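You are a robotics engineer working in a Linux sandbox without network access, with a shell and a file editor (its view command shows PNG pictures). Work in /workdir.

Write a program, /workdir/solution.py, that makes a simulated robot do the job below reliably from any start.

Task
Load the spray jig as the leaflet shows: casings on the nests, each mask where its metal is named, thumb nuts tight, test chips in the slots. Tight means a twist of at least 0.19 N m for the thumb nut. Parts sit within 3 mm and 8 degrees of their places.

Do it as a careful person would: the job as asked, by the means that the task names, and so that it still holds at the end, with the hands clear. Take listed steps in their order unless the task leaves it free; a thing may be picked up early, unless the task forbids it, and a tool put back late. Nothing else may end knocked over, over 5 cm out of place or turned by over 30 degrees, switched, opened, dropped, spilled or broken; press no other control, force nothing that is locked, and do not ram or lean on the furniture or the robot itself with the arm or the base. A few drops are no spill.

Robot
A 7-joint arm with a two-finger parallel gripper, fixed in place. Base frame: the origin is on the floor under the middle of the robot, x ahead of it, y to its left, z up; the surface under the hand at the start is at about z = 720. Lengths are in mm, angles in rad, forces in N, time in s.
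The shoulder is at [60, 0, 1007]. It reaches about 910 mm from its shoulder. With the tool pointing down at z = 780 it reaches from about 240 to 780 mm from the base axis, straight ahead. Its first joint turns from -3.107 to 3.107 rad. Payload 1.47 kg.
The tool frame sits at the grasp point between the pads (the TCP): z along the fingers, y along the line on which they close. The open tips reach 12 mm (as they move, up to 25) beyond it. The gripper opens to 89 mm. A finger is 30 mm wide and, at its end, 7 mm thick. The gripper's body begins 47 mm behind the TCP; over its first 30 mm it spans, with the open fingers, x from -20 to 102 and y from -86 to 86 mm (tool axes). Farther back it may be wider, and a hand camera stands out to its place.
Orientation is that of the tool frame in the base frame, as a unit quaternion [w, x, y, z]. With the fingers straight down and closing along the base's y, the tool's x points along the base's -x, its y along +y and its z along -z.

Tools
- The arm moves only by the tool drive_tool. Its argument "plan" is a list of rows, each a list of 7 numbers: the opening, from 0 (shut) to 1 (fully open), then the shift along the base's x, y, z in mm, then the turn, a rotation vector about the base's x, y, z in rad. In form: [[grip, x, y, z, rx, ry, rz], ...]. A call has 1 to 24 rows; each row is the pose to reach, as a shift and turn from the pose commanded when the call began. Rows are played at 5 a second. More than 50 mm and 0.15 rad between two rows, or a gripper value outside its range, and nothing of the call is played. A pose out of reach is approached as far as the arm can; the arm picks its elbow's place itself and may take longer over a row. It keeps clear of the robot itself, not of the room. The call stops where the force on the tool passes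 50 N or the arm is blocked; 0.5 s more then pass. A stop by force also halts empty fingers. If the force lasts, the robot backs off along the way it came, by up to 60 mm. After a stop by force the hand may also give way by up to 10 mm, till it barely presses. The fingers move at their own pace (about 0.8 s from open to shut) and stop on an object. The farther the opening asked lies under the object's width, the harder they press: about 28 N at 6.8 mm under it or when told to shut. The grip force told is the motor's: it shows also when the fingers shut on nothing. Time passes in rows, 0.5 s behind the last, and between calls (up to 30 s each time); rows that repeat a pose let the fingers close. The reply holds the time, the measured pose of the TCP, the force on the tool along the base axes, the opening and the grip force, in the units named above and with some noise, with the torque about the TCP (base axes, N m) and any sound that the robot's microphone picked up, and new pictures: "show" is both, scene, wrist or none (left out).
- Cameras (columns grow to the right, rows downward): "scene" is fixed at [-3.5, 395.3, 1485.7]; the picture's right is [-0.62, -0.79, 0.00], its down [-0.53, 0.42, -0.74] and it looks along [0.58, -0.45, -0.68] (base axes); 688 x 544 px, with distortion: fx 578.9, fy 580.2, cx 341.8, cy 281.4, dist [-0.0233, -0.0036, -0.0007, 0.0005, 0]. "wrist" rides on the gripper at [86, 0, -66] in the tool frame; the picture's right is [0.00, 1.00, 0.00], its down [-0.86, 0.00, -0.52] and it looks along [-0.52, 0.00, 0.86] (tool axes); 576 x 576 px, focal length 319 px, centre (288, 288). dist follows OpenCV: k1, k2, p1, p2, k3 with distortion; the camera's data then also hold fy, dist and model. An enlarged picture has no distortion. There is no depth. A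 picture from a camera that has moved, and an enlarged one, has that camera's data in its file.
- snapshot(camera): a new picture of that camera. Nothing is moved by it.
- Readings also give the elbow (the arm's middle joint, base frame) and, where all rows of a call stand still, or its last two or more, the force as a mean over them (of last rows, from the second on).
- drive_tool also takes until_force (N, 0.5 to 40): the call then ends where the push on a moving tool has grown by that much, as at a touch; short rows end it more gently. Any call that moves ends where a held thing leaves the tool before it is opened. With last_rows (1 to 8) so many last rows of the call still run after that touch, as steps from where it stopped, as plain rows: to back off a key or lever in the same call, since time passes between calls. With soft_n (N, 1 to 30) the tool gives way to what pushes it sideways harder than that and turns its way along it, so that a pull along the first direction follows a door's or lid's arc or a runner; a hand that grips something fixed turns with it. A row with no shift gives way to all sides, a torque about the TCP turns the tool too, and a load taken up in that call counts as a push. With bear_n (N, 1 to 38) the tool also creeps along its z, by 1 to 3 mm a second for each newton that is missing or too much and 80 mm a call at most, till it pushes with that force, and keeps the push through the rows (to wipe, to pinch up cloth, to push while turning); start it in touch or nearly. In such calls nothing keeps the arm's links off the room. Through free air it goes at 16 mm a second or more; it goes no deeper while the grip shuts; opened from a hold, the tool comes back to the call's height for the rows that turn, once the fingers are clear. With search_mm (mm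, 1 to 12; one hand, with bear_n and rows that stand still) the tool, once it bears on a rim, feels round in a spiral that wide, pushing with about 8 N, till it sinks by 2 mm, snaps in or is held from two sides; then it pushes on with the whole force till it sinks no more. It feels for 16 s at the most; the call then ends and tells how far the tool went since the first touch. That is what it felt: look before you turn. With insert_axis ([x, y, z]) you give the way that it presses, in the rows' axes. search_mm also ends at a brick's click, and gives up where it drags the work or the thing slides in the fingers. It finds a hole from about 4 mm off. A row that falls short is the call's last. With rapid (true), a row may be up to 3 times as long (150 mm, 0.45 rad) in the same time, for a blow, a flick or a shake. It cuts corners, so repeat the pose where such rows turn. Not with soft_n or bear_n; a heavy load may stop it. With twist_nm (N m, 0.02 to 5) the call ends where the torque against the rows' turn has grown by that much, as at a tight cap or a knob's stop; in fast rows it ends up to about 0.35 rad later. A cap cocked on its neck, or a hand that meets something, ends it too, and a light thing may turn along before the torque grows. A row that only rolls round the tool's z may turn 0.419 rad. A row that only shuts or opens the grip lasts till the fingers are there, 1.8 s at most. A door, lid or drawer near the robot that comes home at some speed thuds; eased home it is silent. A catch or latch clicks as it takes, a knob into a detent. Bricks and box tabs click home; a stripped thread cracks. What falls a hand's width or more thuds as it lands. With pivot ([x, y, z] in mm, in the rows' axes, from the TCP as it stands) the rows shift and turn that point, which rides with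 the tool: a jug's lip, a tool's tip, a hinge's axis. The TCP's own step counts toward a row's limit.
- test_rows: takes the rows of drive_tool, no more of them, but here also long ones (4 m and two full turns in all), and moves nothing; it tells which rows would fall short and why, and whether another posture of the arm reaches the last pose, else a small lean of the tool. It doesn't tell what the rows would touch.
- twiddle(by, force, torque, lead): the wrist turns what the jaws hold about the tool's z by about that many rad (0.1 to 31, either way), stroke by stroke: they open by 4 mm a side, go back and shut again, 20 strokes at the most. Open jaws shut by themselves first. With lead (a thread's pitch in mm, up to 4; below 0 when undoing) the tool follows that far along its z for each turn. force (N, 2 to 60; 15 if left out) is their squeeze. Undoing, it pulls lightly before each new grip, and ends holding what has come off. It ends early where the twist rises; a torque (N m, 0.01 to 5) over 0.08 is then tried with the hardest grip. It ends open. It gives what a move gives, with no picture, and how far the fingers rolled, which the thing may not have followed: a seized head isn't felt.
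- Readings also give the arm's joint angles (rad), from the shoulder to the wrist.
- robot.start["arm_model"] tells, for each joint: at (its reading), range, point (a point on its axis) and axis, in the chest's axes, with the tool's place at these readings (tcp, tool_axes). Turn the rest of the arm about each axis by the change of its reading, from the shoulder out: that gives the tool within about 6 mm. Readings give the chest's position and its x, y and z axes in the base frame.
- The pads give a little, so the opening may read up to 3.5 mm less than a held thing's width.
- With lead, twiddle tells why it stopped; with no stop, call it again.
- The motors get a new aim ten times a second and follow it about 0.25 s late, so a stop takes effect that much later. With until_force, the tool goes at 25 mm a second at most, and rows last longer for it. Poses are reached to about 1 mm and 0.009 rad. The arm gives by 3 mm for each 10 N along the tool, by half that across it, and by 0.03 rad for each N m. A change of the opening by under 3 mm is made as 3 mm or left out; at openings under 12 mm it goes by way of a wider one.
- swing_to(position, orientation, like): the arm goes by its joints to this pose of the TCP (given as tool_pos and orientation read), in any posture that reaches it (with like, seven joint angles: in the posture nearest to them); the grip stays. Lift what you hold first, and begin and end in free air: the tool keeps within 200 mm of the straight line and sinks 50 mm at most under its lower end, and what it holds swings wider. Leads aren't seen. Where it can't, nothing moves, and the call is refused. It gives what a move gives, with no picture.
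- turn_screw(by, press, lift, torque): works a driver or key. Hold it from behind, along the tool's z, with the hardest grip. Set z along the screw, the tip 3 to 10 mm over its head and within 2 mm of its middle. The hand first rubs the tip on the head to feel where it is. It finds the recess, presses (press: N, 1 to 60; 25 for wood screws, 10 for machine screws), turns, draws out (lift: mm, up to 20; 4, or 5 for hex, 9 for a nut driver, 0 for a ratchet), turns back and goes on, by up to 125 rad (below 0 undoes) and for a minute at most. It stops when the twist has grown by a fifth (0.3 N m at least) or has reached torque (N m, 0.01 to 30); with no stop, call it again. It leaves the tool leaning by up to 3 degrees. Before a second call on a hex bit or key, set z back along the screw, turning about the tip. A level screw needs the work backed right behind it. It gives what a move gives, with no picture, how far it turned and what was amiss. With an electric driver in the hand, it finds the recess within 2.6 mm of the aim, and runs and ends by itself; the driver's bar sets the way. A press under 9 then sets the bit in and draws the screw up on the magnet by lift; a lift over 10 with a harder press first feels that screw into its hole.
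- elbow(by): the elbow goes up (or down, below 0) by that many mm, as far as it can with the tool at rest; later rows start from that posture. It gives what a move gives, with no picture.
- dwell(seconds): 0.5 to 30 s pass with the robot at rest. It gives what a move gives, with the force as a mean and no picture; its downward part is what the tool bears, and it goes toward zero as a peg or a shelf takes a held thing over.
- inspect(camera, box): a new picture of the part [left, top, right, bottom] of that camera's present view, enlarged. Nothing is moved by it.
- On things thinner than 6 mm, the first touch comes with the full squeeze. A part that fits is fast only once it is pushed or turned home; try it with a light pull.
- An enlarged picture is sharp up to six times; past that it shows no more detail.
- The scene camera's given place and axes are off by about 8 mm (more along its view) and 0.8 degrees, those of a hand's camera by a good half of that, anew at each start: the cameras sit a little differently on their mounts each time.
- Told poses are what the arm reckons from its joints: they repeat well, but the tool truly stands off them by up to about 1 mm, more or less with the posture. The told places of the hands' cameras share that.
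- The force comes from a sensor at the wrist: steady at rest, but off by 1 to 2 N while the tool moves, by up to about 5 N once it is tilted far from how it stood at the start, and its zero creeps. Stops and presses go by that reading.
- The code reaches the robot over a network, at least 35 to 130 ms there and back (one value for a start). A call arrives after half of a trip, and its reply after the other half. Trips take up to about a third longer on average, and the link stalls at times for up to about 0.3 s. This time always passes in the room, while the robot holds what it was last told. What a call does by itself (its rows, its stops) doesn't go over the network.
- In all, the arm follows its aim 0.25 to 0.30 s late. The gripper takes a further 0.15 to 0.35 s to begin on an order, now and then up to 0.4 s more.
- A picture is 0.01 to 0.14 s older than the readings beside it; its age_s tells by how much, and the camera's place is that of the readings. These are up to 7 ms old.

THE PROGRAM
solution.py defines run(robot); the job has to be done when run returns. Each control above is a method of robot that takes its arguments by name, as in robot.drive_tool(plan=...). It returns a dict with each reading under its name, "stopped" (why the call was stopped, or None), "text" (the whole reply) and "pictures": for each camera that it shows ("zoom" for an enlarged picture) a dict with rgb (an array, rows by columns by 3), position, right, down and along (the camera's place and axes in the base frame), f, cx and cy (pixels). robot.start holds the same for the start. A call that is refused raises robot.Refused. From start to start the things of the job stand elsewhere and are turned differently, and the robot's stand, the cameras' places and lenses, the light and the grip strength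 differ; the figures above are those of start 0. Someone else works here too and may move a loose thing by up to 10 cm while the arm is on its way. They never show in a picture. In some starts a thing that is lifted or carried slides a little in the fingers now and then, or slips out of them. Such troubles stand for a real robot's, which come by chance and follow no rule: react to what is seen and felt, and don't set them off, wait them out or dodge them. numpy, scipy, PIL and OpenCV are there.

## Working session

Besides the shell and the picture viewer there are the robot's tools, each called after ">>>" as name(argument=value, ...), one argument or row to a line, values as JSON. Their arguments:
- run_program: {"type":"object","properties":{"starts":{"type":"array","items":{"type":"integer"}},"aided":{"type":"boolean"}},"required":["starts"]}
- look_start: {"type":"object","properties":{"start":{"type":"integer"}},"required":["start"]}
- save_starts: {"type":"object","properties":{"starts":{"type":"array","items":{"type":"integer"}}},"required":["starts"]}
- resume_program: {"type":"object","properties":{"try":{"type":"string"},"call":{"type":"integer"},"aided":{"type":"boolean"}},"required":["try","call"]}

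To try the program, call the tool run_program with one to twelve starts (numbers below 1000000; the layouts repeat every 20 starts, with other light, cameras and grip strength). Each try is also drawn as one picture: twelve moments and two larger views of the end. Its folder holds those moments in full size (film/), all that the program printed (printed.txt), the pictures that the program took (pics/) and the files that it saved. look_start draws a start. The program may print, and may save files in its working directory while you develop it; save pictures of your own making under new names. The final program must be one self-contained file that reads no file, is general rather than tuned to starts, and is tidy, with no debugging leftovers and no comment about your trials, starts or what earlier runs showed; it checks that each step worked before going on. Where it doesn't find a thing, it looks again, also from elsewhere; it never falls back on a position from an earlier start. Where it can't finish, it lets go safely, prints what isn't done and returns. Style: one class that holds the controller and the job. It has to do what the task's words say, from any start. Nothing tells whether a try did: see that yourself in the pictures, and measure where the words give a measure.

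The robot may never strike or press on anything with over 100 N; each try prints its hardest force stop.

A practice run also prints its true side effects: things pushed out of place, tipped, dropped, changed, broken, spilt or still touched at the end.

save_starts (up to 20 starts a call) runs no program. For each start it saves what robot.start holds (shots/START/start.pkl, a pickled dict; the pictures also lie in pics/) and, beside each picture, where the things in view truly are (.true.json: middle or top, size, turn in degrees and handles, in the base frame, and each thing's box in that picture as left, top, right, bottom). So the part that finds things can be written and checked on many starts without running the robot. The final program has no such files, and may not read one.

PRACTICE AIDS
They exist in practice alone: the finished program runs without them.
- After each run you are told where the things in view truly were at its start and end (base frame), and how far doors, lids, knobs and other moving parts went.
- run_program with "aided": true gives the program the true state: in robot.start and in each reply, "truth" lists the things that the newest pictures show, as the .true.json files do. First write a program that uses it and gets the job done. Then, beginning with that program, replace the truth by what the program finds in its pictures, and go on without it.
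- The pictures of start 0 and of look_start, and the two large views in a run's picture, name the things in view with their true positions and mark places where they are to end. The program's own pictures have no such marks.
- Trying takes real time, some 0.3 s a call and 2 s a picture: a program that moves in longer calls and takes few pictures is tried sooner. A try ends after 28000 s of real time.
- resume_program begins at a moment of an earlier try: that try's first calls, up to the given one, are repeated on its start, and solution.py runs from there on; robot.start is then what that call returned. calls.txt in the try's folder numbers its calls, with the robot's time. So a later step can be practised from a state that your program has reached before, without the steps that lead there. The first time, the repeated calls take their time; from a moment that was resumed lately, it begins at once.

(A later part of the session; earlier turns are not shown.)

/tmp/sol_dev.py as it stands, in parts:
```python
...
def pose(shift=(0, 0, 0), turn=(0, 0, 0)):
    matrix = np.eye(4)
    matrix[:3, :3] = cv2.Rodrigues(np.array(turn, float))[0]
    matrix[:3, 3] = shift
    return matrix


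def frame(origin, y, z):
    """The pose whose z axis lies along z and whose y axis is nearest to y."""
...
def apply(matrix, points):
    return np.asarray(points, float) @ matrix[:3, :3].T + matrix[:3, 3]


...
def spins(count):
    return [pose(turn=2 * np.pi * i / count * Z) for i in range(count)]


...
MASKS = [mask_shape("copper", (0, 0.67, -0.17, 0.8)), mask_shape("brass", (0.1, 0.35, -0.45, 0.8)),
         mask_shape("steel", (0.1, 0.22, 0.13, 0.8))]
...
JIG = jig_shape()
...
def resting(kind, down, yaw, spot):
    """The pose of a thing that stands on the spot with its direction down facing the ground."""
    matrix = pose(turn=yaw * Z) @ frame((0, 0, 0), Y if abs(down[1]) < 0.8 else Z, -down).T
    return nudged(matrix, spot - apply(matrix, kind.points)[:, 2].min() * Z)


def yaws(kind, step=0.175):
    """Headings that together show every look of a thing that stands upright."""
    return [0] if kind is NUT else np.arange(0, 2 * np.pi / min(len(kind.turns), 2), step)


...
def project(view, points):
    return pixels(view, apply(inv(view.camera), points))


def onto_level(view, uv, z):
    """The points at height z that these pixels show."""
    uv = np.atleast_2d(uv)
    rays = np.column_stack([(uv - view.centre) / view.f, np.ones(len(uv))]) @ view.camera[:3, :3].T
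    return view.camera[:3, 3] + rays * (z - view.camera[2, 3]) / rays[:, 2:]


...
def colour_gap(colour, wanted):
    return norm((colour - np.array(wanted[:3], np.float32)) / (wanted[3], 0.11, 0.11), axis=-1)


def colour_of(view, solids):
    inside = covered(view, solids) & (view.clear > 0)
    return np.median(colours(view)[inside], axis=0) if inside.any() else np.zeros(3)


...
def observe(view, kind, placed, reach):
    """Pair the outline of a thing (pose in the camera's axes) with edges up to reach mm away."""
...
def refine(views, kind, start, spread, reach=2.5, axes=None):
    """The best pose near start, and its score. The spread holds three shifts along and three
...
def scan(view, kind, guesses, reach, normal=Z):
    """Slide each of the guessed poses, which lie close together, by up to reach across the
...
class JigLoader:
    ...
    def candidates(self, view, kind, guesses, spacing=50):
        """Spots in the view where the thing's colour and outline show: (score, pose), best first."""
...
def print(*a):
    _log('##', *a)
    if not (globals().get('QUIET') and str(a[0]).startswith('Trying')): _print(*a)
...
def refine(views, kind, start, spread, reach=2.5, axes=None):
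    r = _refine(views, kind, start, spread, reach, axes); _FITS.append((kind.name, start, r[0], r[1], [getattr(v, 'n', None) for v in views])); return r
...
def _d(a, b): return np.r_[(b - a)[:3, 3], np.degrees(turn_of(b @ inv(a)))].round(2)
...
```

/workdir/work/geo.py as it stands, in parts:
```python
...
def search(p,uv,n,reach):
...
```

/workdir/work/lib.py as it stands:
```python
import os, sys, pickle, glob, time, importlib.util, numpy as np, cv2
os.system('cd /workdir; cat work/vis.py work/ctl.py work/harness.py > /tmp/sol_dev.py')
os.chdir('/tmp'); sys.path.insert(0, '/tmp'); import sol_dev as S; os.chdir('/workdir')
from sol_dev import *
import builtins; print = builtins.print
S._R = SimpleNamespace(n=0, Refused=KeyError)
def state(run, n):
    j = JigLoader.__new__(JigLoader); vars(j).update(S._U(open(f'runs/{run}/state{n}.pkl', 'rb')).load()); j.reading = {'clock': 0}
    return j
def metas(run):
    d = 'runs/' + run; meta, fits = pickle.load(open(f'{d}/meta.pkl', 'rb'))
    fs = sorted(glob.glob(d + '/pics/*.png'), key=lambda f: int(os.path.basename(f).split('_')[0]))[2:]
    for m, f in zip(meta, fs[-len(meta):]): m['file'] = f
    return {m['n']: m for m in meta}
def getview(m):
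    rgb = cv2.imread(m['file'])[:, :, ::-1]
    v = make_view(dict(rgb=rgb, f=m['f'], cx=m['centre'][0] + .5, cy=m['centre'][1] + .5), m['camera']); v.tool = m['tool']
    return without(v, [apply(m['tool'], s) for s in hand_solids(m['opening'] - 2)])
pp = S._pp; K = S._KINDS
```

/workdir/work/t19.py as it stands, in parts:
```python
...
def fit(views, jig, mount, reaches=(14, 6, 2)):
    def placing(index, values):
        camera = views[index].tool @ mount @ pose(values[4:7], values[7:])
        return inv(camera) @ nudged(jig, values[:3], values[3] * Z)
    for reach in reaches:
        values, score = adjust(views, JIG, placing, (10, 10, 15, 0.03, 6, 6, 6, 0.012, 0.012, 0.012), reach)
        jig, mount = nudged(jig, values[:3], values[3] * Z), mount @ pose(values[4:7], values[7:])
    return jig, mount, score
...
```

```bash
cd /workdir; ls runs | tail -12; cat work/t19.py; head -20 runs/035_start123/log.txt | cut -c1-260; head -12 runs/035_start125/log.txt | cut -c1-260; ls runs/035_start123; head -40 runs/035_start123/calls.txt | cut -c1-200
```

```text
032_start116
033_start116
033_start117
033_start119
033_start120
034_start121
034_start122
034_start123
034_start124
035_start121
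035_start123
035_start125
from lib import *
from multiprocessing import Pool
cv2.setNumThreads(1)
def fit(views, jig, mount, reaches=(14, 6, 2)):
    def placing(index, values):
        camera = views[index].tool @ mount @ pose(values[4:7], values[7:])
        return inv(camera) @ nudged(jig, values[:3], values[3] * Z)
    for reach in reaches:
        values, score = adjust(views, JIG, placing, (10, 10, 15, 0.03, 6, 6, 6, 0.012, 0.012, 0.012), reach)
        jig, mount = nudged(jig, values[:3], values[3] * Z), mount @ pose(values[4:7], values[7:])
    return jig, mount, score
def one(run):
    M = metas(run); ms = [M[k] for k in sorted(M)][:7]; vs = [getview(m) for m in ms]; told = inv(ms[0]['tool']) @ ms[0]['camera']
    v = vs[1]; spot = onto_level(v, v.centre * (1, 0.76), 728)[0]; best = (None, 0)
    for rise in (-20, 0, 20):
        spot = onto_level(v, v.centre * (1, 0.76), 728 + rise)[0]
        _, g = scan(v, JIG, [pose(spot, yaw * Z) for yaw in np.arange(0, np.pi, 0.06)], 150)[0]
        for t in spins(2): best = max(best, refine([v], JIG, g @ t, (10, 10, 15, 0.01, 0.01, 0.05), 6), key=lambda e: e[1])
    j0 = frame(best[0][:3, 3], best[0][:3, 1], Z); out = run[4:].ljust(9) + ' y0 %.1f' % pp(j0)[5]
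    for sel, reaches in (([1, 3, 4, 5, 6], (14, 6, 2)), ([1, 3, 4, 5, 6], (14, 6, 2, 2, 2)), (range(7), (14, 6, 2))):
        j, m, s = fit([vs[i] for i in sel], j0, told, reaches)
        out += ' | %5.1f %5.1f %5.1f %5.2f s%.2f' % (*(j[:3, 3] - (630, -105, 728)), np.degrees(turn_of(j)[2]), s)
    return out
if __name__ == '__main__':
    runs = [r[5:] for r in sorted(glob.glob('runs/03[345]*') + glob.glob('runs/027*') + glob.glob('runs/025*10[1-7]'))]
    for o in Pool(os.cpu_count()).map(one, runs): print(o)
SCENARIO nut
11/5 swing [0.873, -0.223, -1.059, 2.251, -0.204, 0.71, -0.072] -> [-0.447, -0.105, 0.216, 2.246, 0.134, 0.709, -0.319]
32/17 swing [-2.457, 0.33, 2.187, 2.498, -0.346, 0.321, -0.017] -> [-0.482, -0.105, 0.253, 2.244, 0.141, 0.71, -0.318]
37/21 calibrate True [ 629.3 -105.6  727.     0.     0.     0.9] [ 90.7  -3.6 -70.4 -31.5   0.1  89.1] ['cop', 'ste', 'bra']
52/29 swing [-0.347, -0.003, 0.667, 2.15, -0.138, 0.712, 0.41] -> [-0.562, -0.045, 0.347, 2.197, 0.119, 0.693, -0.29]
54/31 follow [ 0.53  3.48 -0.19  0.    0.    0.2 ] [0.57 0.79]
88/33 swing [-0.108, 0.264, 0.668, 1.785, -0.087, 1.278, 0.585] -> [-0.349, -0.04, 0.14, 2.197, 0.103, 0.695, -0.283]
101/39 follow [-2.47  1.29 -1.29  0.    0.   -0.03] [0.96 0.96]
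101/39 identify steel mask [ 647. -244.  737.] None [ 0.1   0.04 -0.04 -0.1  -0.16 -0.19]
101/39 search_near steel mask False False
118/45 follow [ 3.92 -0.17  1.87  0.    0.    0.02] [0.48 0.95]
118/45 identify steel mask [635.  28. 737.] None [0.16 0.14 0.13 0.12 0.11 0.1 ]
118/45 search_near steel mask False False
136/51 follow [-1.24 -0.21 -0.2   0.    0.    0.12] [0.92 0.92]
136/51 identify steel mask [634. -56. 737.] None [0.18 0.16 0.14 0.13 0.11 0.1 ]
136/51 search_near steel mask False False
176/59 swing [0.466, 0.199, -1.318, 2.044, 0.532, 0.906, -1.129] -> [-0.267, -0.04, 0.056, 2.196, 0.101, 0.696, -0.279]
186/65 swing [-0.269, 0.044, 0.75, 2.035, -0.038, 1.073, -1.073] -> [-0.572, -0.042, 0.356, 2.196, 0.124, 0.696, -0.295]
189/67 follow [0. 0. 0. 0. 0. 0.] [0. 0.]
189/67 identify steel mask [483. 248. 737.] None [0.21 0.2  0.18 0.13 0.08 0.04]
SCENARIO nut
10/5 swing [0.824, -0.202, -0.946, 2.262, -0.19, 0.705, -0.01] -> [-0.445, -0.122, 0.286, 2.265, 0.122, 0.698, -0.239]
31/17 swing [-2.255, 0.407, 1.984, 2.459, -0.579, 0.363, 0.152] -> [-0.461, -0.122, 0.302, 2.264, 0.12, 0.703, -0.237]
36/21 calibrate True [ 631.7 -106.6  728.4    0.     0.    -1.8] [ 88.7   0.7 -70.7 -31.7  -0.1  91.4] ['cop', 'ste', 'bra']
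51/29 swing [-0.356, 0.035, 0.675, 2.11, -0.166, 0.726, 0.422] -> [-0.592, -0.038, 0.379, 2.185, 0.119, 0.705, -0.297]
54/31 follow [-3.96 -3.96 -0.76  0.    0.   -0.47] [0.37 0.79]
54/31 take_stock tes:511,229,88 tes:513,279,88 cop:668,-321,-1 bra:665,-406,0 ste:662,-490,-4 cas:731,217,-12 cas:660,219,170 cas:733,287,6 cas:590,221,174 cas:663,289,2 cas:591,291,-176 thu:540,-377,0 thu:536,-313,-2 thu:539,-439,-4 [0.96 0.96 0.96 0.37 0.22 
68/33 swing [-0.103, 0.309, 0.684, 1.733, -0.12, 1.295, 0.611] -> [-0.333, -0.037, 0.122, 2.187, 0.101, 0.7, -0.278]
69/35 follow [ 0.4  -0.66  0.48  0.    0.   -0.09] [0.92 0.92]
69/35 check_jig [-0.328, 0.044, 0.124, 2.459, 0.386, 0.213, -0.567]
@ 35 transfer
69/35 plan copper mask [ 668.1 -320.6  739.4    0.     0.    -0.9] -> [ 629.9 -192.2  749.9    0.     0.    -1.9] c -1.1 54 [0. 0. 2.] in [ 0.   0.  16.9] head/lean [(-0.02, -0.0), (-0.03, -0.0)]
calls.txt
film
film.png
log.txt
meta.pkl
pics
printed.txt
solution.py
state111.pkl
state130.pkl
state154.pkl
state187.pkl
state222.pkl
state234.pkl
state243.pkl
state254.pkl
state265.pkl
state287.pkl
state298.pkl
state315.pkl
state328.pkl
state359.pkl
state371.pkl
state380.pkl
state384.pkl
state393.pkl
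state401.pkl
state410.pkl
state416.pkl
state425.pkl
state431.pkl
state442.pkl
state448.pkl
state457.pkl
state483.pkl
state495.pkl
state509.pkl
state530.pkl
state543.pkl
state560.pkl
state571.pkl
state573.pkl
state584.pkl
1 1.1 s drive_tool
2 5.7 s drive_tool
3 7.5 s drive_tool
4 8.3 s drive_tool
5 10.6 s swing_to
6 13.0 s drive_tool
7 13.1 s snapshot
8 15.5 s drive_tool
9 15.6 s snapshot
10 18.0 s drive_tool
11 18.1 s snapshot
12 23.5 s drive_tool
13 23.6 s snapshot
14 27.4 s drive_tool
15 27.5 s snapshot
16 29.1 s drive_tool
17 32.2 s swing_to
18 33.9 s drive_tool
19 34.0 s snapshot
20 37.4 s drive_tool
21 37.5 s snapshot
22 41.6 s drive_tool
23 41.6 s snapshot
24 43.9 s drive_tool
25 44.0 s snapshot
26 46.2 s drive_tool
27 46.3 s snapshot
28 50.0 s drive_tool
29 51.6 s swing_to
30 54.4 s drive_tool
31 54.5 s snapshot
32 85.9 s drive_tool
33 88.5 s swing_to
34 92.9 s drive_tool
35 93.0 s snapshot
36 97.2 s drive_tool
37 97.3 s snapshot
38 100.7 s drive_tool
39 100.8 s snapshot
40 110.2 s drive_tool
```

```bash
cd /workdir/work; cat > t20.py <<'E'
from t19 import *
def two(run):
    M = metas(run); ms = [M[k] for k in sorted(M)][:7]; vs = [getview(m) for m in ms]; told = inv(ms[0]['tool']) @ ms[0]['camera']
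    v = vs[1]; best = (None, 0)
    for rise in (-20, 0, 20):
        spot = onto_level(v, v.centre * (1, 0.76), 728 + rise)[0]
        _, g = scan(v, JIG, [pose(spot, yaw * Z) for yaw in np.arange(0, np.pi, 0.06)], 150)[0]
        for t in spins(2): best = max(best, refine([v], JIG, g @ t, (10, 10, 15, 0.01, 0.01, 0.05), 6), key=lambda e: e[1])
    j0 = frame(best[0][:3, 3], best[0][:3, 1], Z)
    j, m, s = fit(vs, j0, told)
    out = f'{run} {pp(j)} mount {pp(m)} told {pp(told)} s {s:.2f}\n'
    for v, mm in zip(vs, ms):
        v.camera = v.tool @ m
        f, sc = refine([v], JIG, j, (4, 4, 4, 0.02, 0.02, 0.02), 4)
        _, s0 = refine([v], JIG, j, (1e-3, 1e-3, 0, 0, 0, 0), 1)
        out += f'   n{mm["n"]} tool {pp(v.tool)} f {v.f:.1f} d {S._d(j, f)} s0 {s0:.2f} s {sc:.2f}\n'
    return out
if __name__ == '__main__':
    for o in Pool(4).map(two, sys.argv[1:]): print(o)
E
python3 t20.py 035_start123 035_start125 035_start121 034_start124; cat ../runs/035_start123/pics/000_wrist.json | head -40
```

```text
035_start123 [ 629.3 -105.7  727.     0.     0.    -0. ] mount [ 90.7  -2.3 -70.4 -31.5   0.1  90. ] told [ 86.1   0.8 -67.2 -31.2   0.1  90.1] s 0.89
   n7 tool [ 545.9  150.7  967.9 -179.9  -17.4   -0.4] f 318.7 d [ 0.06 -0.63  0.74 -0.23  0.18  0.03] s0 0.88 s 0.98
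   n9 tool [ 545.  -100.6  968.2 -179.6  -17.4   -0.1] f 318.7 d [ 0.05  0.32 -0.36 -0.11  0.04 -0.02] s0 0.95 s 0.96
   n11 tool [ 545.  -350.3  968.  -179.6  -17.4   -0.1] f 318.7 d [ 0.11  0.7  -0.99  0.14  0.03 -0.07] s0 0.96 s 0.94
   n13 tool [625.2 -87.4 859.6 179.8   0.1 -80.3] f 318.7 d [-0.21 -0.11 -0.07 -0.19  0.17 -0.04] s0 0.93 s 0.94
   n15 tool [ 538.3 -107.   829.3  179.8  -31.4    0.2] f 318.7 d [-0.02  1.02  0.07 -0.02  0.08  0.  ] s0 0.67 s 0.94
   n19 tool [ 633.9 -107.1  860.7 -180.    11.6    0.1] f 318.7 d [ 0.04  0.13  0.08 -0.16  0.2   0.05] s0 0.93 s 0.94
   n21 tool [ 623.1 -128.5  859.5  179.9    0.2   80.3] f 318.7 d [ 0.1  -0.15 -0.1  -0.09 -0.16  0.03] s0 0.95 s 0.96

035_start125 [ 631.7 -106.6  728.6    0.     0.    -0.1] mount [ 89.7  -0.6 -70.4 -32.   -0.2  89.8] told [ 87.2  -0.5 -67.  -31.2   0.2  90. ] s 0.85
   n7 tool [ 546.  -309.6  967.7  179.9  -17.1   -0.1] f 318.7 d [ 0.28 -0.1  -0.46  0.16  0.07 -0.06] s0 0.95 s 0.95
   n9 tool [ 548.1  -67.4  968.4 -180.   -17.2   -0.1] f 318.7 d [ 0.65 -0.07 -0.09  0.12 -0.09 -0.03] s0 0.91 s 0.97
   n11 tool [ 548.9  174.6  969.1 -179.9  -17.1   -0.1] f 318.7 d [-0.02  0.81 -1.02  0.37 -0.03  0.04] s0 0.80 s 0.98
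   n13 tool [ 631.4  -87.9  863.2 -179.9    0.2  -80.3] f 318.7 d [-0.09 -0.12  0.42  0.22 -0.67 -0.11] s0 0.91 s 0.93
   n15 tool [ 544.7 -108.3  831.  -179.7  -31.6   -0.1] f 318.7 d [ 0.07 -1.37 -0.66 -0.03  0.15 -0.03] s0 0.53 s 0.93
   n19 tool [ 641.8 -108.3  864.4 -179.6   11.2    0.2] f 318.7 d [ 0.02  0.19  0.01  0.18 -0.01 -0.04] s0 0.94 s 0.96
   n21 tool [ 631.5 -130.9  862.9 -179.6   -0.    80.2] f 318.7 d [-0.06 -0.18 -0.35 -0.55 -0.29  0.02] s0 0.91 s 0.95

035_start121 [ 630.6 -104.7  727.6    0.     0.    -0. ] mount [ 87.6  -1.8 -65.3 -31.    0.3  90.4] told [ 85.6   0.3 -67.  -31.2   0.   89.9] s 0.95
   n5 tool [553.5 155.8 968.6 179.9 -17.    0.1] f 318.7 d [ 0.16  0.15 -0.12  0.1  -0.08  0.1 ] s0 0.99 s 0.98
   n7 tool [558.4 -91.  968.4 179.9 -17.    0.1] f 318.7 d [ 0.06 -0.02 -0.21 -0.03 -0.01  0.04] s0 0.96 s 0.96
   n9 tool [ 563.1 -337.5  968.1 -179.7  -17.2   -0.2] f 318.7 d [ 0.18 -0.   -0.09  0.1  -0.03 -0.02] s0 0.97 s 0.97
   n11 tool [ 625.   -84.9  866.7 -180.    -0.4  -80.3] f 318.7 d [ 0.03 -0.    0.16 -0.04 -0.06 -0.07] s0 0.94 s 0.94
   n13 tool [ 537.8 -104.8  835.6  179.9  -31.5    0. ] f 318.7 d [-0.12 -0.32  0.14  0.03  0.05 -0.07] s0 0.92 s 0.94
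   n17 tool [ 635.2 -105.   867.  -179.8   11.4   -0.1] f 318.7 d [-0.06  0.21 -0.07  0.08  0.07 -0.04] s0 0.95 s 0.95
   n19 tool [ 623.6 -125.7  866.   179.8   -0.    80.3] f 318.7 d [-0.09  0.08  0.11 -0.03 -0.07  0.09] s0 0.94 s 0.95

034_start124 [ 629.5 -104.8  727.7    0.     0.     0. ] mount [ 86.8  -0.4 -70.1 -31.1   0.1  90.2] told [ 87.4   0.7 -67.  -31.   -0.   89.9] s 0.94
   n7 tool [584.7 178.9 967.5 179.9 -17.2   0.1] f 318.7 d [ 0.19 -0.18 -0.06  0.08  0.01  0.03] s0 0.98 s 0.99
   n11 tool [ 582.3  -79.   967.7 -179.8  -17.2   -0.3] f 318.7 d [-0.12  0.64 -0.7   0.1   0.09  0.12] s0 0.88 s 0.97
   n13 tool [ 580.8 -337.8  968.1 -179.9  -17.2   -0.4] f 318.7 d [ 0.19  0.01 -0.06  0.04  0.07  0.  ] s0 0.97 s 0.97
   n15 tool [628.6 -83.  862.4 179.6   0.1 -80.2] f 318.7 d [-0.21  0.14 -0.12  0.01  0.01 -0.03] s0 0.94 s 0.95
   n17 tool [ 540.  -104.4  830.5  180.   -31.6   -0.4] f 318.7 d [ 0.04 -0.12 -0.07 -0.01  0.18 -0.04] s0 0.93 s 0.94
   n21 tool [ 636.6 -104.5  863.9  179.8   11.4   -0. ] f 318.7 d [ 0.22  0.11  0.04  0.04  0.08 -0.03] s0 0.95 s 0.97
   n23 tool [ 626.7 -127.4  862.3  179.9   -0.2   80.2] f 318.7 d [-0.16 -0.11  0.02 -0.01  0.11  0.02] s0 0.95 s 0.96

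{"position": [370.2, 77.9, 1063.0], "right": [0.0013, 1.0, 0.0002], "down": [0.8558, -0.0012, 0.5173], "along": [0.5173, -0.0005, -0.8558], "f": 318.7, "cx": 288.0, "cy": 288.0, "age_s": 0.07}
```

```bash
cd /workdir/work; sed -i 's/j, m, s = fit(vs, j0, told)/j, m, s = fit([v for i, v in enumerate(vs) if i != int(os.environ.get("SKIP", -1))], j0, told)/' t20.py; SKIP=4 python3 t20.py 035_start123 035_start125; for r in 123 125 121; do python3 - <<E
from lib import *
j = state('035_start$r', sorted(int(f.split('state')[-1][:-4]) for f in glob.glob('runs/035_start$r/state*'))[0]); print(j.shoulder)
E
done; grep -h '"age_s"' ../runs/035_start125/pics/0{1,2}*json | sed 's/.*age_s/age/'
```

```text
035_start123 [ 629.3 -105.7  727.1    0.     0.    -0. ] mount [ 90.7  -2.4 -70.4 -31.5   0.1  90. ] told [ 86.1   0.8 -67.2 -31.2   0.1  90.1] s 0.94
   n7 tool [ 545.9  150.7  967.9 -179.9  -17.4   -0.4] f 318.7 d [ 0.03 -0.6   0.71 -0.24  0.18  0.03] s0 0.89 s 0.98
   n9 tool [ 545.  -100.6  968.2 -179.6  -17.4   -0.1] f 318.7 d [ 0.03  0.37 -0.39 -0.12  0.06 -0.01] s0 0.95 s 0.96
   n11 tool [ 545.  -350.3  968.  -179.6  -17.4   -0.1] f 318.7 d [ 0.11  0.75 -1.06  0.13  0.04 -0.06] s0 0.96 s 0.94
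   n13 tool [625.2 -87.4 859.6 179.8   0.1 -80.3] f 318.7 d [-0.16 -0.06 -0.1  -0.19  0.18 -0.03] s0 0.94 s 0.94
   n15 tool [ 538.3 -107.   829.3  179.8  -31.4    0.2] f 318.7 d [-0.03  1.09  0.04 -0.03  0.09  0.  ] s0 0.63 s 0.94
   n19 tool [ 633.9 -107.1  860.7 -180.    11.6    0.1] f 318.7 d [ 0.03  0.2   0.05 -0.16  0.21  0.06] s0 0.94 s 0.94
   n21 tool [ 623.1 -128.5  859.5  179.9    0.2   80.3] f 318.7 d [ 0.07 -0.12 -0.12 -0.09 -0.16  0.04] s0 0.95 s 0.96

035_start125 [ 631.9 -106.6  730.3    0.     0.    -0.1] mount [ 88.8  -0.4 -72.5 -31.7  -0.3  89.8] told [ 87.2  -0.5 -67.  -31.2   0.2  90. ] s 0.92
   n7 tool [ 546.  -309.6  967.7  179.9  -17.1   -0.1] f 318.7 d [ 0.05 -0.12 -0.2   0.19 -0.15 -0.08] s0 0.96 s 0.95
   n9 tool [ 548.1  -67.4  968.4 -180.   -17.2   -0.1] f 318.7 d [ 0.46 -0.1   0.02  0.14 -0.31 -0.05] s0 0.95 s 0.97
   n11 tool [ 548.9  174.6  969.1 -179.9  -17.1   -0.1] f 318.7 d [-0.17  0.77 -1.01  0.39 -0.26  0.01] s0 0.82 s 0.99
   n13 tool [ 631.4  -87.9  863.2 -179.9    0.2  -80.3] f 318.7 d [-0.31 -0.12  0.54  0.01 -0.74 -0.14] s0 0.88 s 0.93
   n15 tool [ 544.7 -108.3  831.  -179.7  -31.6   -0.1] f 318.7 d [-1.   -1.47 -0.81 -0.01 -0.08 -0.05] s0 0.31 s 0.93
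   n19 tool [ 641.8 -108.3  864.4 -179.6   11.2    0.2] f 318.7 d [ 0.22  0.08  0.1   0.21 -0.24 -0.08] s0 0.94 s 0.96
   n21 tool [ 631.5 -130.9  862.9 -179.6   -0.    80.2] f 318.7 d [-0.07 -0.22 -0.2  -0.32 -0.31 -0.01] s0 0.93 s 0.95

[  59.9    0.  1007.2]
[  60.2    0.  1007.1]
[  60.3    0.1 1007.1]
age": 0.027}
age": 0.047}
age": 0.032}
age": 0.03}
age": 0.026}
age": 0.041}
age": 0.044}
```

```bash
cd /workdir/work; cat > t21.py <<'E'
from lib import *
run = sys.argv[1]; M = metas(run); ns = [int(a) for a in sys.argv[2:]]
j = state(run, sorted(int(f.split('state')[-1][:-4]) for f in glob.glob(f'runs/{run}/state*'))[0]); j.parts = []; j.holder = None
for n in ns:
    v = getview(M[n])
    for kind, y in zip(MASKS, (-317, -402, -487)):
        true = pose((665, y, 739))
        uv = project(v, true[:3, 3])
        if not (0 < uv[0] < 576 and 0 < uv[1] < 576): continue
        col = colour_of(v, [apply(true, kind.points)])
        f, s = refine([v], kind, true, (5, 5, 0, 0, 0, 0.15), 4)
        guesses = [resting(kind, -Z, yaw, 0 * Z) for yaw in yaws(kind)]
        c = j.candidates(v, kind, guesses)
        print(n, kind.name, uv.round(), 'col', col.round(2), 'gap %.2f' % colour_gap(col, kind.colour), 'refine', pp(f), '%.2f' % s, [(round(float(a), 2), pp(b)[[0, 1, 5]].round().tolist()) for a, b in c[:4]])
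E
python3 t21.py 035_start123 25 27 31; ls ../runs/035_start123/pics | head -14
```

```text
25 copper mask [521. 172.] col [-0.25  0.71 -0.23] gap 0.73 refine [ 668.4 -318.2  739.     0.     0.     1.9] 0.81 [(0.92, [668.0, -316.0, 0.0]), (0.91, [666.0, -316.0, 0.0]), (0.84, [630.0, -104.0, 0.0]), (0.77, [631.0, -104.0, 0.0])]
000_scene.json
000_scene.png
000_wrist.json
000_wrist.png
009_wrist.json
009_wrist.png
011_wrist.json
011_wrist.png
013_wrist.json
013_wrist.png
017_wrist.json
017_wrist.png
019_wrist.json
019_wrist.png
```

```bash
cd /workdir/work; python3 - <<'E'
from lib import *
M = metas('035_start123')
for n in sorted(M)[:14]: print(n, pp(M[n]['tool']), M[n]['file'])
E
python3 t21.py 035_start123 11 23 25
```

```text
7 [ 545.9  150.7  967.9 -179.9  -17.4   -0.4] runs/035_start123/pics/009_wrist.png
9 [ 545.  -100.6  968.2 -179.6  -17.4   -0.1] runs/035_start123/pics/011_wrist.png
11 [ 545.  -350.3  968.  -179.6  -17.4   -0.1] runs/035_start123/pics/013_wrist.png
13 [625.2 -87.4 859.6 179.8   0.1 -80.3] runs/035_start123/pics/017_wrist.png
15 [ 538.3 -107.   829.3  179.8  -31.4    0.2] runs/035_start123/pics/019_wrist.png
19 [ 633.9 -107.1  860.7 -180.    11.6    0.1] runs/035_start123/pics/024_wrist.png
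21 [ 623.1 -128.5  859.5  179.9    0.2   80.3] runs/035_start123/pics/027_wrist.png
23 [ 566.1 -346.9  963.3 -179.8  -17.1   -0.3] runs/035_start123/pics/029_wrist.png
25 [563.5 -98.  962.3 180.  -17.2   0.1] runs/035_start123/pics/032_wrist.png
27 [561.3 151.  962.8 180.  -17.2   0.1] runs/035_start123/pics/034_wrist.png
31 [493.3 249.2 849.2 179.9   8.7  -0. ] runs/035_start123/pics/039_wrist.png
35 [ 640.6 -212.9  847.4 -179.8   -0.2  -83.8] runs/035_start123/pics/045_wrist.png
37 [ 624.4 -267.3  847.9  180.    -0.1   42.2] runs/035_start123/pics/047_wrist.png
39 [ 574.2 -219.1  828.1 -179.8  -25.9  -20.9] runs/035_start123/pics/050_wrist.png
11 copper mask [252. 145.] col [ 0.3   0.56 -0.15] gap 1.11 refine [ 661.1 -321.1  739.     0.     0.     0.9] 0.95 [(0.94, [660.0, -320.0, 0.0]), (0.93, [662.0, -321.0, 0.0]), (0.56, [628.0, -111.0, 10.0]), (0.52, [653.0, -148.0, 90.0])]
11 brass mask [343. 145.] col [ 0.16  0.34 -0.45] gap 0.14 refine [ 661.1 -404.3  739.     0.     0.     1.8] 0.80 [(0.94, [662.0, -405.0, 0.0]), (0.91, [660.0, -404.0, 0.0]), (0.51, [660.0, -383.0, 0.0])]
11 steel mask [435. 145.] col [0.09 0.22 0.1 ] gap 0.29 refine [ 660.9 -488.4  739.     0.     0.    -1.7] 0.72 [(0.78, [626.0, -203.0, 0.0]), (0.75, [660.0, -490.0, 0.0]), (0.74, [663.0, -490.0, 0.0]), (0.73, [629.0, -201.0, 0.0])]
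23 copper mask [258. 169.] col [ 0.37  0.56 -0.14] gap 1.15 refine [ 664.  -317.3  739.     0.     0.     1.9] 0.99 [(0.93, [664.0, -317.0, 0.0]), (0.92, [666.0, -314.0, 0.0]), (0.68, [628.0, -116.0, 0.0]), (0.59, [620.0, -113.0, 0.0])]
23 brass mask [348. 171.] col [ 0.15  0.33 -0.46] gap 0.18 refine [ 665.4 -402.1  739.     0.     0.     2.8] 0.83 [(0.91, [665.0, -401.0, 0.0]), (0.9, [666.0, -400.0, 0.0])]
23 steel mask [438. 172.] col [0.09 0.22 0.1 ] gap 0.31 refine [ 666.  -486.9  739.     0.     0.    -0.8] 0.72 [(0.79, [624.0, -199.0, 0.0]), (0.77, [664.0, -490.0, 0.0]), (0.74, [666.0, -489.0, 0.0]), (0.74, [626.0, -110.0, 0.0])]
25 copper mask [521. 172.] col [-0.25  0.71 -0.23] gap 0.73 refine [ 668.4 -318.2  739.     0.     0.     1.9] 0.81 [(0.92, [668.0, -316.0, 0.0]), (0.91, [666.0, -316.0, 0.0]), (0.84, [630.0, -104.0, 0.0]), (0.77, [631.0, -104.0, 0.0])]
```

```bash
cd /workdir/work; python3 - <<'E'
from lib import *
M = metas('035_start123'); m = M[23]; v = getview(m)
im = cv2.imread(m['file']); s = 5; x0, y0 = 300, 100
crop = cv2.resize(im[y0:y0+150, x0:x0+190], None, fx=s, fy=s, interpolation=cv2.INTER_CUBIC); c2 = crop.copy()
for kind, y in zip(MASKS[1:], (-402, -487)):
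    f, sc = refine([v], kind, pose((665, y, 739)), (5, 5, 0, 0, 0, 0.15), 4)
    o = observe(v, kind, inv(v.camera) @ f, 0.6)
    uv = project(v, apply(f, o.points))
    for p, w, g in zip(uv, o.weight, o.gap):
        cv2.circle(c2, tuple(((p - (x0, y0) + .5) * s).round().astype(int).tolist()), 2, (0, 255, 0) if w > .5 and abs(g) < 0.9 else (0, 0, 255), -1)
cv2.imwrite('work/v.png', np.hstack([crop, c2]))
E
```

```text
(no output)
```

View /workdir/work/v.png

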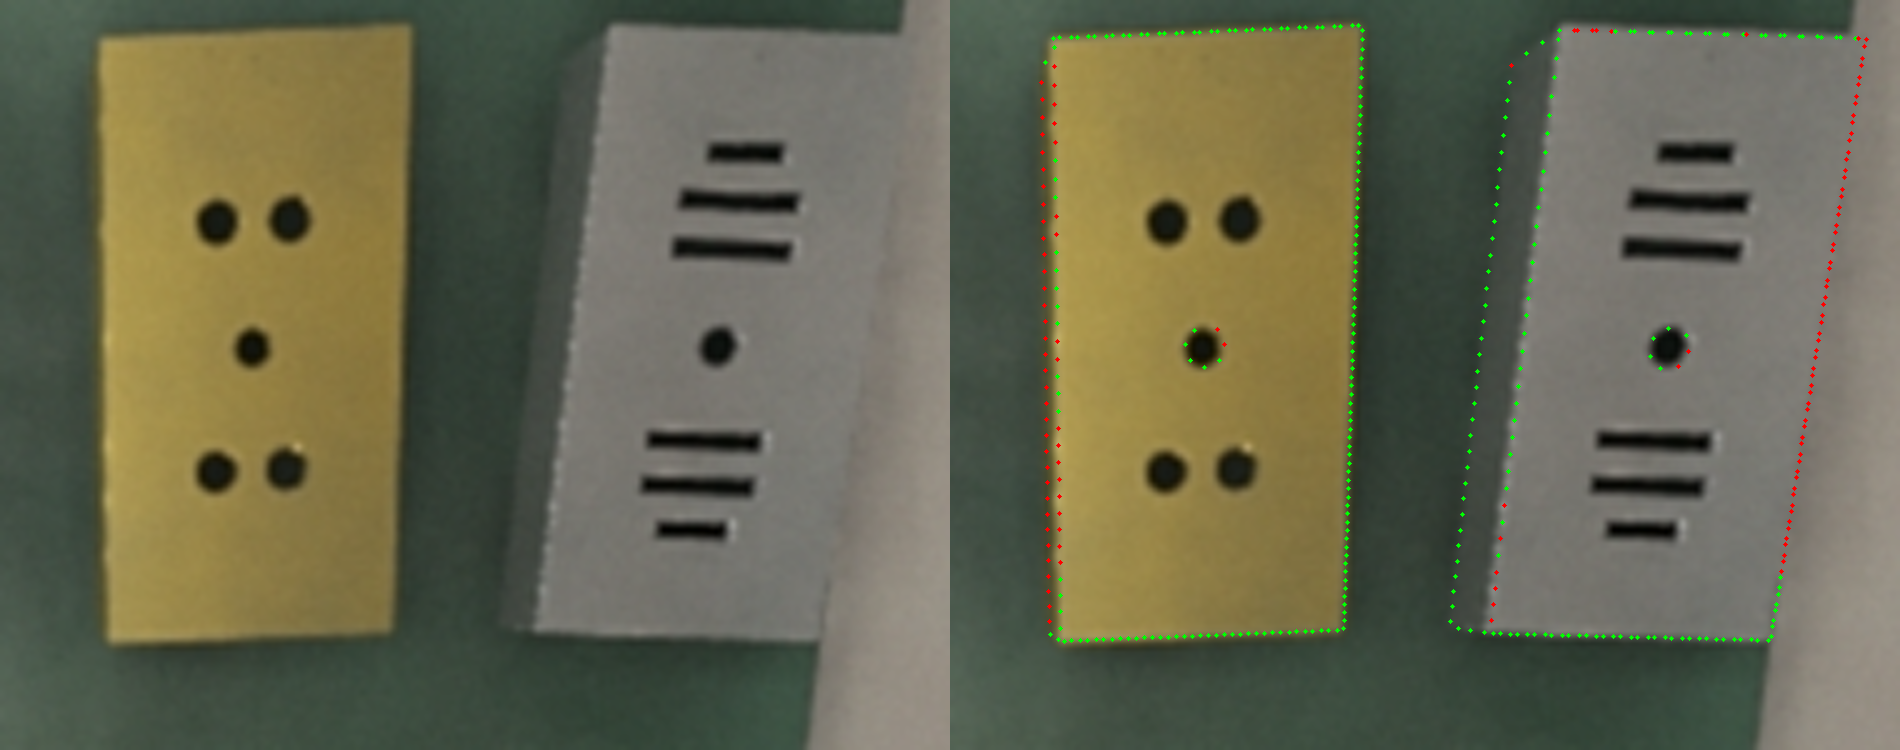

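```bash
cd /workdir; python3 - <<'E'
import glob, re, numpy as np, collections
D = collections.defaultdict(list)
for f in sorted(glob.glob('runs/02[4-9]*/log.txt') + glob.glob('runs/03*/log.txt')):
    kind = None
    for l in open(f):
        m = re.search(r' plan (\w+ ?\w*) \[(.*?)\]', l)
        if m: kind = m.group(1).strip(); p = [float(x) for x in m.group(2).split()]; up = abs(p[3]) < 3 and abs(p[4]) < 3
        m = re.search(r'see_again \[.*?\] \[(.*?)\]', l)
        if m: s = [float(x) for x in m.group(1).split()]; D[kind, up].append((max(s[:2]), f[5:-8]))
        m = re.search(r'see_again failed \[(.*?)\]', l)
        if m: s = [float(x.replace('np.float64(', '').replace(')', '')) for x in m.group(1).split(',')]; D[kind, 'fail'].append((max(s[:2]), f[5:-8]))
for k, v in D.items(): print(k, len(v), [(a, b[-7:]) for a, b in sorted(v)[:5]] if k[1] != 'fail' else [(a, b[:3] + b[-4:]) for a, b in sorted(v)])
E
grep -n "lower_in False\|fingers met" -B4 runs/035_start121/log.txt | cut -c1-220 | head -40
```

```text
('casing', True) 213 [(0.71, 'tart108'), (0.87, 'tart101'), (0.87, 'tart110'), (0.88, 'tart109'), (0.88, 'tart110')]
('copper mask', True) 33 [(0.99, 'start29'), (0.99, 'start33'), (0.99, 'tart125'), (1.0, 'tart100'), (1.0, 'tart102')]
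('brass mask', True) 28 [(0.79, 'tart125'), (0.97, 'start16'), (0.97, 'tart112'), (0.98, 'start17'), (0.99, 'tart100')]
('steel mask', True) 28 [(0.79, 'tart125'), (0.9, 'tart114'), (0.94, 'tart115'), (0.95, 'tart113'), (0.96, 'tart112')]
('test chip', True) 24 [(0.85, 'tart102'), (0.9, 'tart100'), (0.9, 'start16'), (0.92, 'start18'), (0.93, 'start17')]
('test chip', False) 12 [(0.77, 'start16'), (0.79, 'tart100'), (0.81, 'tart100'), (0.96, 'tart102'), (0.97, 'tart100')]
('casing', False) 105 [(0.63, 'tart105'), (0.63, 'tart110'), (0.68, 'tart105'), (0.68, 'tart105'), (0.7, 'tart105')]
('casing', 'fail') 9 [(0.0, '025t107'), (0.01, '029t113'), (0.01, '029t115'), (0.08, '025t104'), (0.09, '027rt19'), (0.11, '027rt32'), (0.15, '029t112'), (0.36, '025t108'), (1.0, '027rt19')]
('thumb nut', True) 89 [(0.76, 'tart123'), (0.76, 'tart123'), (0.76, 'tart123'), (0.76, 'tart123'), (0.8, 'tart106')]
('thumb nut', False) 69 [(0.79, 'tart125'), (0.81, 'tart121'), (0.81, 'tart124'), (0.83, 'tart123'), (0.84, 'tart106')]
('copper mask', 'fail') 1 [(0.15, '027rt29')]
('copper mask', False) 6 [(0.97, 'tart112'), (0.99, 'start34'), (0.99, 'tart112'), (0.99, 'tart113'), (0.99, 'tart115')]
('brass mask', False) 4 [(0.98, 'tart114'), (0.99, 'tart112'), (0.99, 'tart113'), (0.99, 'tart115')]
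('steel mask', False) 4 [(0.91, 'tart112'), (0.96, 'tart114'), (0.98, 'tart113'), (0.99, 'tart115')]
(None, True) 1 [(0.99, 'tart116')]
('thumb nut', 'fail') 4 [(0.0, '034t122'), (0.0, '035t123'), (0.01, '034t124'), (0.84, '034t123')]
('steel mask', 'fail') 15 [(0.71, '035t125'), (0.73, '035t125'), (0.74, '035t125'), (0.75, '035t125'), (0.76, '035t125'), (0.76, '035t125'), (0.76, '035t125'), (0.76, '035t125'), (0.76, '035t125'), (0.76, '035t125'), (0.77, '035t125'), (0.78, '035t125'), (0.79, '035t125'), (0.79, '035t125'), (0.79, '035t125')]
263-831/496 pick op 23.9 17.1 err [ 0.53  0.    0.27  0.14 -0.11 -0.06]
264-839/501 see_in_hand [ 83.37  -1.39 -80.66   1.36  -0.1   -0.43] [0.98 0.85 0.98 0.98 0.98 0.  ]
265-842/503 feel_to [  0.09   0.02 113.61] [-0.2, 0.6, 0.9]
266-843/504 feel_to [  0.19   0.22 119.11] [-0.1, 0.6, 1.2]
267:843/504 lower_in False [  0.19   0.22 116.61] [-0.1, 0.6, 1.2]
```

```bash
cd /workdir; grep -n "fingers met" -B5 runs/035_start123/log.txt | sed 's/  */ /g' | cut -c1-240 | head -60
```

```text
190-@ 393 transfer
191-849/393 plan thumb nut [ 580.7 -239.4 744.3 -0. 0. 107.7] -> [ 627. -18.8 772.1 0. 0. -149.2] c -0.9 26 [0. 0. 2.] in [ 0. 0. 21.8] head/lean [(-1.52, -0.0), (0.27, -0.0)]
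192-859/395 swing [-0.302, -0.26, -0.169, 2.513, -0.04, 0.433, -0.037] -> [-0.12, -0.042, -0.091, 2.199, 0.089, 0.693, -0.272]
193-865/398 see_again [ 0.05 0.05 0. -0. -0. 0.86] [0.87 0.87]
194-869/401 feel_to [0.83 0.18 3.64] [0.3, 0.2, 0.7]
195:## Trying again: the fingers met something beside the thumb nut
--
200-883/410 search_near thumb nut True (array([ 580.6, -240. , 744. , -0. , -0. , -136.6]), False)
201-@ 410 transfer
202-883/410 plan thumb nut [ 580.6 -240. 744. -0. -0. -136.6] -> [ 628. -104.1 771.8 0. 0. -74.2] c -1.0 26 [0. 0. 2.] in [ 0. 0. 21.8] head/lean [(-1.6, -0.0), (-0.51, -0.0)]
203-892/413 see_again [-0.16 1.11 0. 0. -0. 5.91] [0.84 0.85]
204-896/416 feel_to [ 0.23 -0.13 3.85] [0.2, -0.2, 0.4]
205:## Trying again: the fingers met something beside the thumb nut
--
210-910/425 search_near thumb nut True (array([ 580.6, -240.1, 743.9, 0. , -0. , 75.7]), False)
211-@ 425 transfer
212-910/425 plan thumb nut [ 580.6 -240.1 743.9 0. -0. 75.7] -> [ 628.2 -104.4 771.7 0. 0. 150.7] c -0.9 26 [0. 0. 2.] in [-0. 0. 21.8] head/lean [(-1.56, -0.0), (-0.25, 0.0)]
213-920/428 see_again [ 0.06 0.93 0. -0. 0. 6.32] [0.88 0.89]
214-924/431 feel_to [0.46 0.29 4.23] [0.2, -0.4, 0.7]
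215:## Trying again: the fingers met something beside the thumb nut
--
221-943/442 search_near thumb nut True (array([ 580.5, -240. , 743.9, 0. , 0. , 46.1]), False)
222-@ 442 transfer
223-943/442 plan thumb nut [ 580.5 -240. 743.9 0. 0. 46.1] -> [626.9 -19.2 771.7 0. 0. 105.8] c -0.9 26 [0. 0. 2.] in [ 0. 0. 21.8] head/lean [(-1.55, -0.0), (-0.51, -0.0)]
224-954/445 see_again [-0.28 0.91 0. -0. 0. 0.85] [0.83 0.83]
225-959/448 feel_to [ 0.25 -0.1 4.02] [0.2, 0.2, 0.4]
226:## Trying again: the fingers met something beside the thumb nut
```

```bash
cd /workdir; sed -n 170,200p runs/035_start123/log.txt | sed 's/  */ /g' | cut -c1-240; sed -n 226,245p runs/035_start123/log.txt | sed 's/  */ /g' | cut -c1-240; echo; sed -n 255,275p runs/035_start121/log.txt | sed 's/  */ /g' | cut -c1-240; cd work; python3 - <<'E'
from lib import *
M = metas('035_start123'); ims = [cv2.imread(M[n]['file']) for n in sorted(M) if 398 <= n <= 410]
print([n for n in sorted(M) if 398 <= n <= 410])
M = metas('035_start121'); ims2 = [cv2.resize(cv2.imread(M[n]['file']), (576, 576)) for n in sorted(M) if 492 <= n <= 506]
print([n for n in sorted(M) if 492 <= n <= 506])
cv2.imwrite('work/v.png', np.vstack([np.hstack(ims[:3]), np.hstack((ims2 * 3)[:3])]))
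E
```

```text
777/357 lower_in True [-0.47 0.28 0.24] [1.9, -0.6, -4.4]
@ 359 transfer
780/359 plan thumb nut [ 539.7 -379.7 735. 0. 0. -2. ] -> [ 628.5 -105.8 773.2 0. 0. 0.8] c -1.2 26 [0. 0. 2.] in [ 0. -0. 20.8] head/lean [(-0.56, -0.0), (-0.51, -0.0)]
784/362 see_again [-0.53 2.51 0. 0. 0. 6.66] [0.96 0.96 0.32]
791/367 pick op 24.5 16.8 err [ 0.29 0. 0.24 -0.22 0.05 -0.04]
FORCED thumb nut [ 570.4 -239.2 798.6 -3.5 -5.8 15.6]
## Trying again: forced drop
@ 371 recover
814/380 follow [-1.3 1.65 -0.54 0. 0. -0.04] [0.82 0.82]
814/380 identify thumb nut [ 570. -239. 737.] [ 597.7 -236.4 749. 90.5 -14.3 101.6] [0.82 0.81 0.8 0.72 0.71 0.7 ]
814/380 laid_to_rest [ 597.7 -236.4 749.2 -11.7 90. 0. ] [0.82 0.8 ]
814/380 search_near thumb nut True (array([ 597.7, -236.4, 749.2, -11.7, 90. , 0. ]), False)
@ 380 transfer
834/384 push_clear [ 548.9 -237.2 749.4 -11.7 90. 0. ] [ 556.3 -236.8 777.9 179.9 0.1 0.7]
## Trying again: the thumb nut had to be pushed clear to be gripped
@ 384 recover
849/393 follow [ 0.95 0.36 -0.55 0. 0. -0.05] [0.83 0.86]
849/393 identify thumb nut [ 549. -237. 737.] [ 580.7 -239.7 745.5 -0.9 2.5 115.4] [0.92 0.91 0.9 0.56 0.55 0.54]
849/393 laid_to_rest [ 580.7 -239.4 744.3 -0. 0. 107.7] [0.85 0.91]
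849/393 search_near thumb nut True (array([ 580.7, -239.4, 744.3, -0. , 0. , 107.7]), False)
@ 393 transfer
849/393 plan thumb nut [ 580.7 -239.4 744.3 -0. 0. 107.7] -> [ 627. -18.8 772.1 0. 0. -149.2] c -0.9 26 [0. 0. 2.] in [ 0. 0. 21.8] head/lean [(-1.52, -0.0), (0.27, -0.0)]
859/395 swing [-0.302, -0.26, -0.169, 2.513, -0.04, 0.433, -0.037] -> [-0.12, -0.042, -0.091, 2.199, 0.089, 0.693, -0.272]
865/398 see_again [ 0.05 0.05 0. -0. -0. 0.86] [0.87 0.87]
869/401 feel_to [0.83 0.18 3.64] [0.3, 0.2, 0.7]
## Trying again: the fingers met something beside the thumb nut
@ 401 recover
883/410 follow [-0.06 -0.27 -0.31 0. 0. 0.04] [0.78 0.79]
883/410 identify thumb nut [ 581. -239. 737.] [ 580.7 -240.1 745.6 -0.7 -1.1 -135.3] [0.95 0.94 0.54 0.53]
883/410 laid_to_rest [ 580.6 -240. 744. -0. -0. -136.6] [0.9 0.95]
883/410 search_near thumb nut True (array([ 580.6, -240. , 744. , -0. , -0. , -136.6]), False)
## Trying again: the fingers met something beside the thumb nut
@ 448 recover
972/457 follow [-0.1 -0.05 -0.11 0. 0. -0. ] [0.78 0.79]
972/457 identify thumb nut [ 580. -239. 737.] [ 580.3 -240. 744.9 0.5 2.7 6.2] [0.95 0.94 0.58 0.57]
972/457 laid_to_rest [ 580.5 -240. 743.8 0. 0. 7.9] [0.92 0.94]
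972/457 search_near thumb nut True (array([ 580.5, -240. , 743.8, 0. , 0. , 7.9]), False)
@ 457 transfer
972/457 plan thumb nut [ 580.5 -240. 743.8 0. 0. 7.9] -> [626.8 -19.3 771.6 0. 0. 90.8] c -0.5 26 [0. 0. 2.] in [-0. 0. 23.8] head/lean [(-1.43, -0.0), (0.01, 0.0)]
982/459 see_again [ 0.02 1.03 0. -0. 0. -5.59] [0.86 0.86]
987/462 feel_to [-0.09 -0.34 2.43] [0.4, 0.2, 0.7]
990/464 pick op 25.2 20.6 err [-0.26 0. 2.33 -0.17 0.16 0.28]
1000/472 see_in_hand [-0.03 0.14 -0.39 -0.05 -0.82 -0.47] [0.95 0.94 0.95 0.96 0.96 0.94]
1000/473 follow [ 0.91 -0.99 -0.13 0. 0. 0.03] [0.79 0.79]
1005/476 feel_to [-0.08 -0.46 3.02] [0.4, 0.0, 0.3]
1012/479 feel_to [ 0. 0. -5.1] [3.6, 0.5, -0.5]
1012/479 catch_thread True [ 0.72 0.68 25.88 166.6 -68.14 0.9 ] [3.6, 0.5, -0.5]
1012/479 lower_in True [0.72 0.64 0.12] [3.6, 0.5, -0.5]
1018/483 follow [ 0.49 -0.9 1.11 0. 0. 0.15] [0.91 0.91]
1018/483 sits True [ 0.54 0.39 0.99 -1.59 0.01 -0.08] [1.]
1018/483 sits True [-0.26 0.11 0.26 0.23 -0.16 -0.37] [0.99]

820/488 sits True [ 0.35 -0.37 0.8 0.77 -0.16 -0.09] [0.99]
820/488 sits True [-0.2 0.07 0.4 0.42 0.42 0.07] [1.]
820/488 sits True [-0.45 -0.01 0.94 -0.71 -0.78 -0.75] [0.89]
820/488 sits True [-0.35 -0.66 1.29 0.32 -0.58 0.94] [0.92]
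820/488 check_jig [-0.471, 0.023, 0.269, 2.475, 0.391, 0.216, -0.569]
@ 488 transfer
820/488 plan thumb nut [ 488.4 -300.9 739.8 -0. 90. 16. ] -> [ 492. -298.3 738.2 -0. 25.8 -90. ] c 3.6 26 [0. 0. 2.] in [-4.9 0. 23.4] head/lean [(0.28, -0.32), (-1.57, 0.8)]
824/491 see_again [ 0.47 0.82 0. -0. 0. 2.73] [0.94 0.94]
831/496 pick op 23.9 17.1 err [ 0.53 0. 0.27 0.14 -0.11 -0.06]
839/501 see_in_hand [ 83.37 -1.39 -80.66 1.36 -0.1 -0.43] [0.98 0.85 0.98 0.98 0.98 0. ]
842/503 feel_to [ 0.09 0.02 113.61] [-0.2, 0.6, 0.9]
843/504 feel_to [ 0.19 0.22 119.11] [-0.1, 0.6, 1.2]
843/504 lower_in False [ 0.19 0.22 116.61] [-0.1, 0.6, 1.2]
## Trying again: the thumb nut was set down to be gripped anew
@ 506 recover
REFUSED swing_to [1.103, 0.853, -1.602, 2.26, 0.194, 0.583, 1.08] it found no way there; nothing moved
858/514 swing [0.52, 0.333, -1.196, 1.887, 0.337, 1.15, 0.843] -> [-0.105, -0.049, -0.101, 2.185, 0.087, 0.714, -0.264]
863/518 follow [-1.38 -1.29 -0.04 0. 0. 0.12] [0.48 0.49]
863/518 identify thumb nut [ 492. -298. 737.] [ 489.1 -294.3 735.8 0.3 -0.4 116.3] [0.97 0.96 0.61]
863/518 laid_to_rest [ 489.1 -294.2 735.5 0. -0. 116.4] [0.96 0.97]
863/518 search_near thumb nut True (array([ 489.1, -294.2, 735.5, 0. , -0. , 116.4]), False)
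[398, 406, 408, 410]
[501]
```

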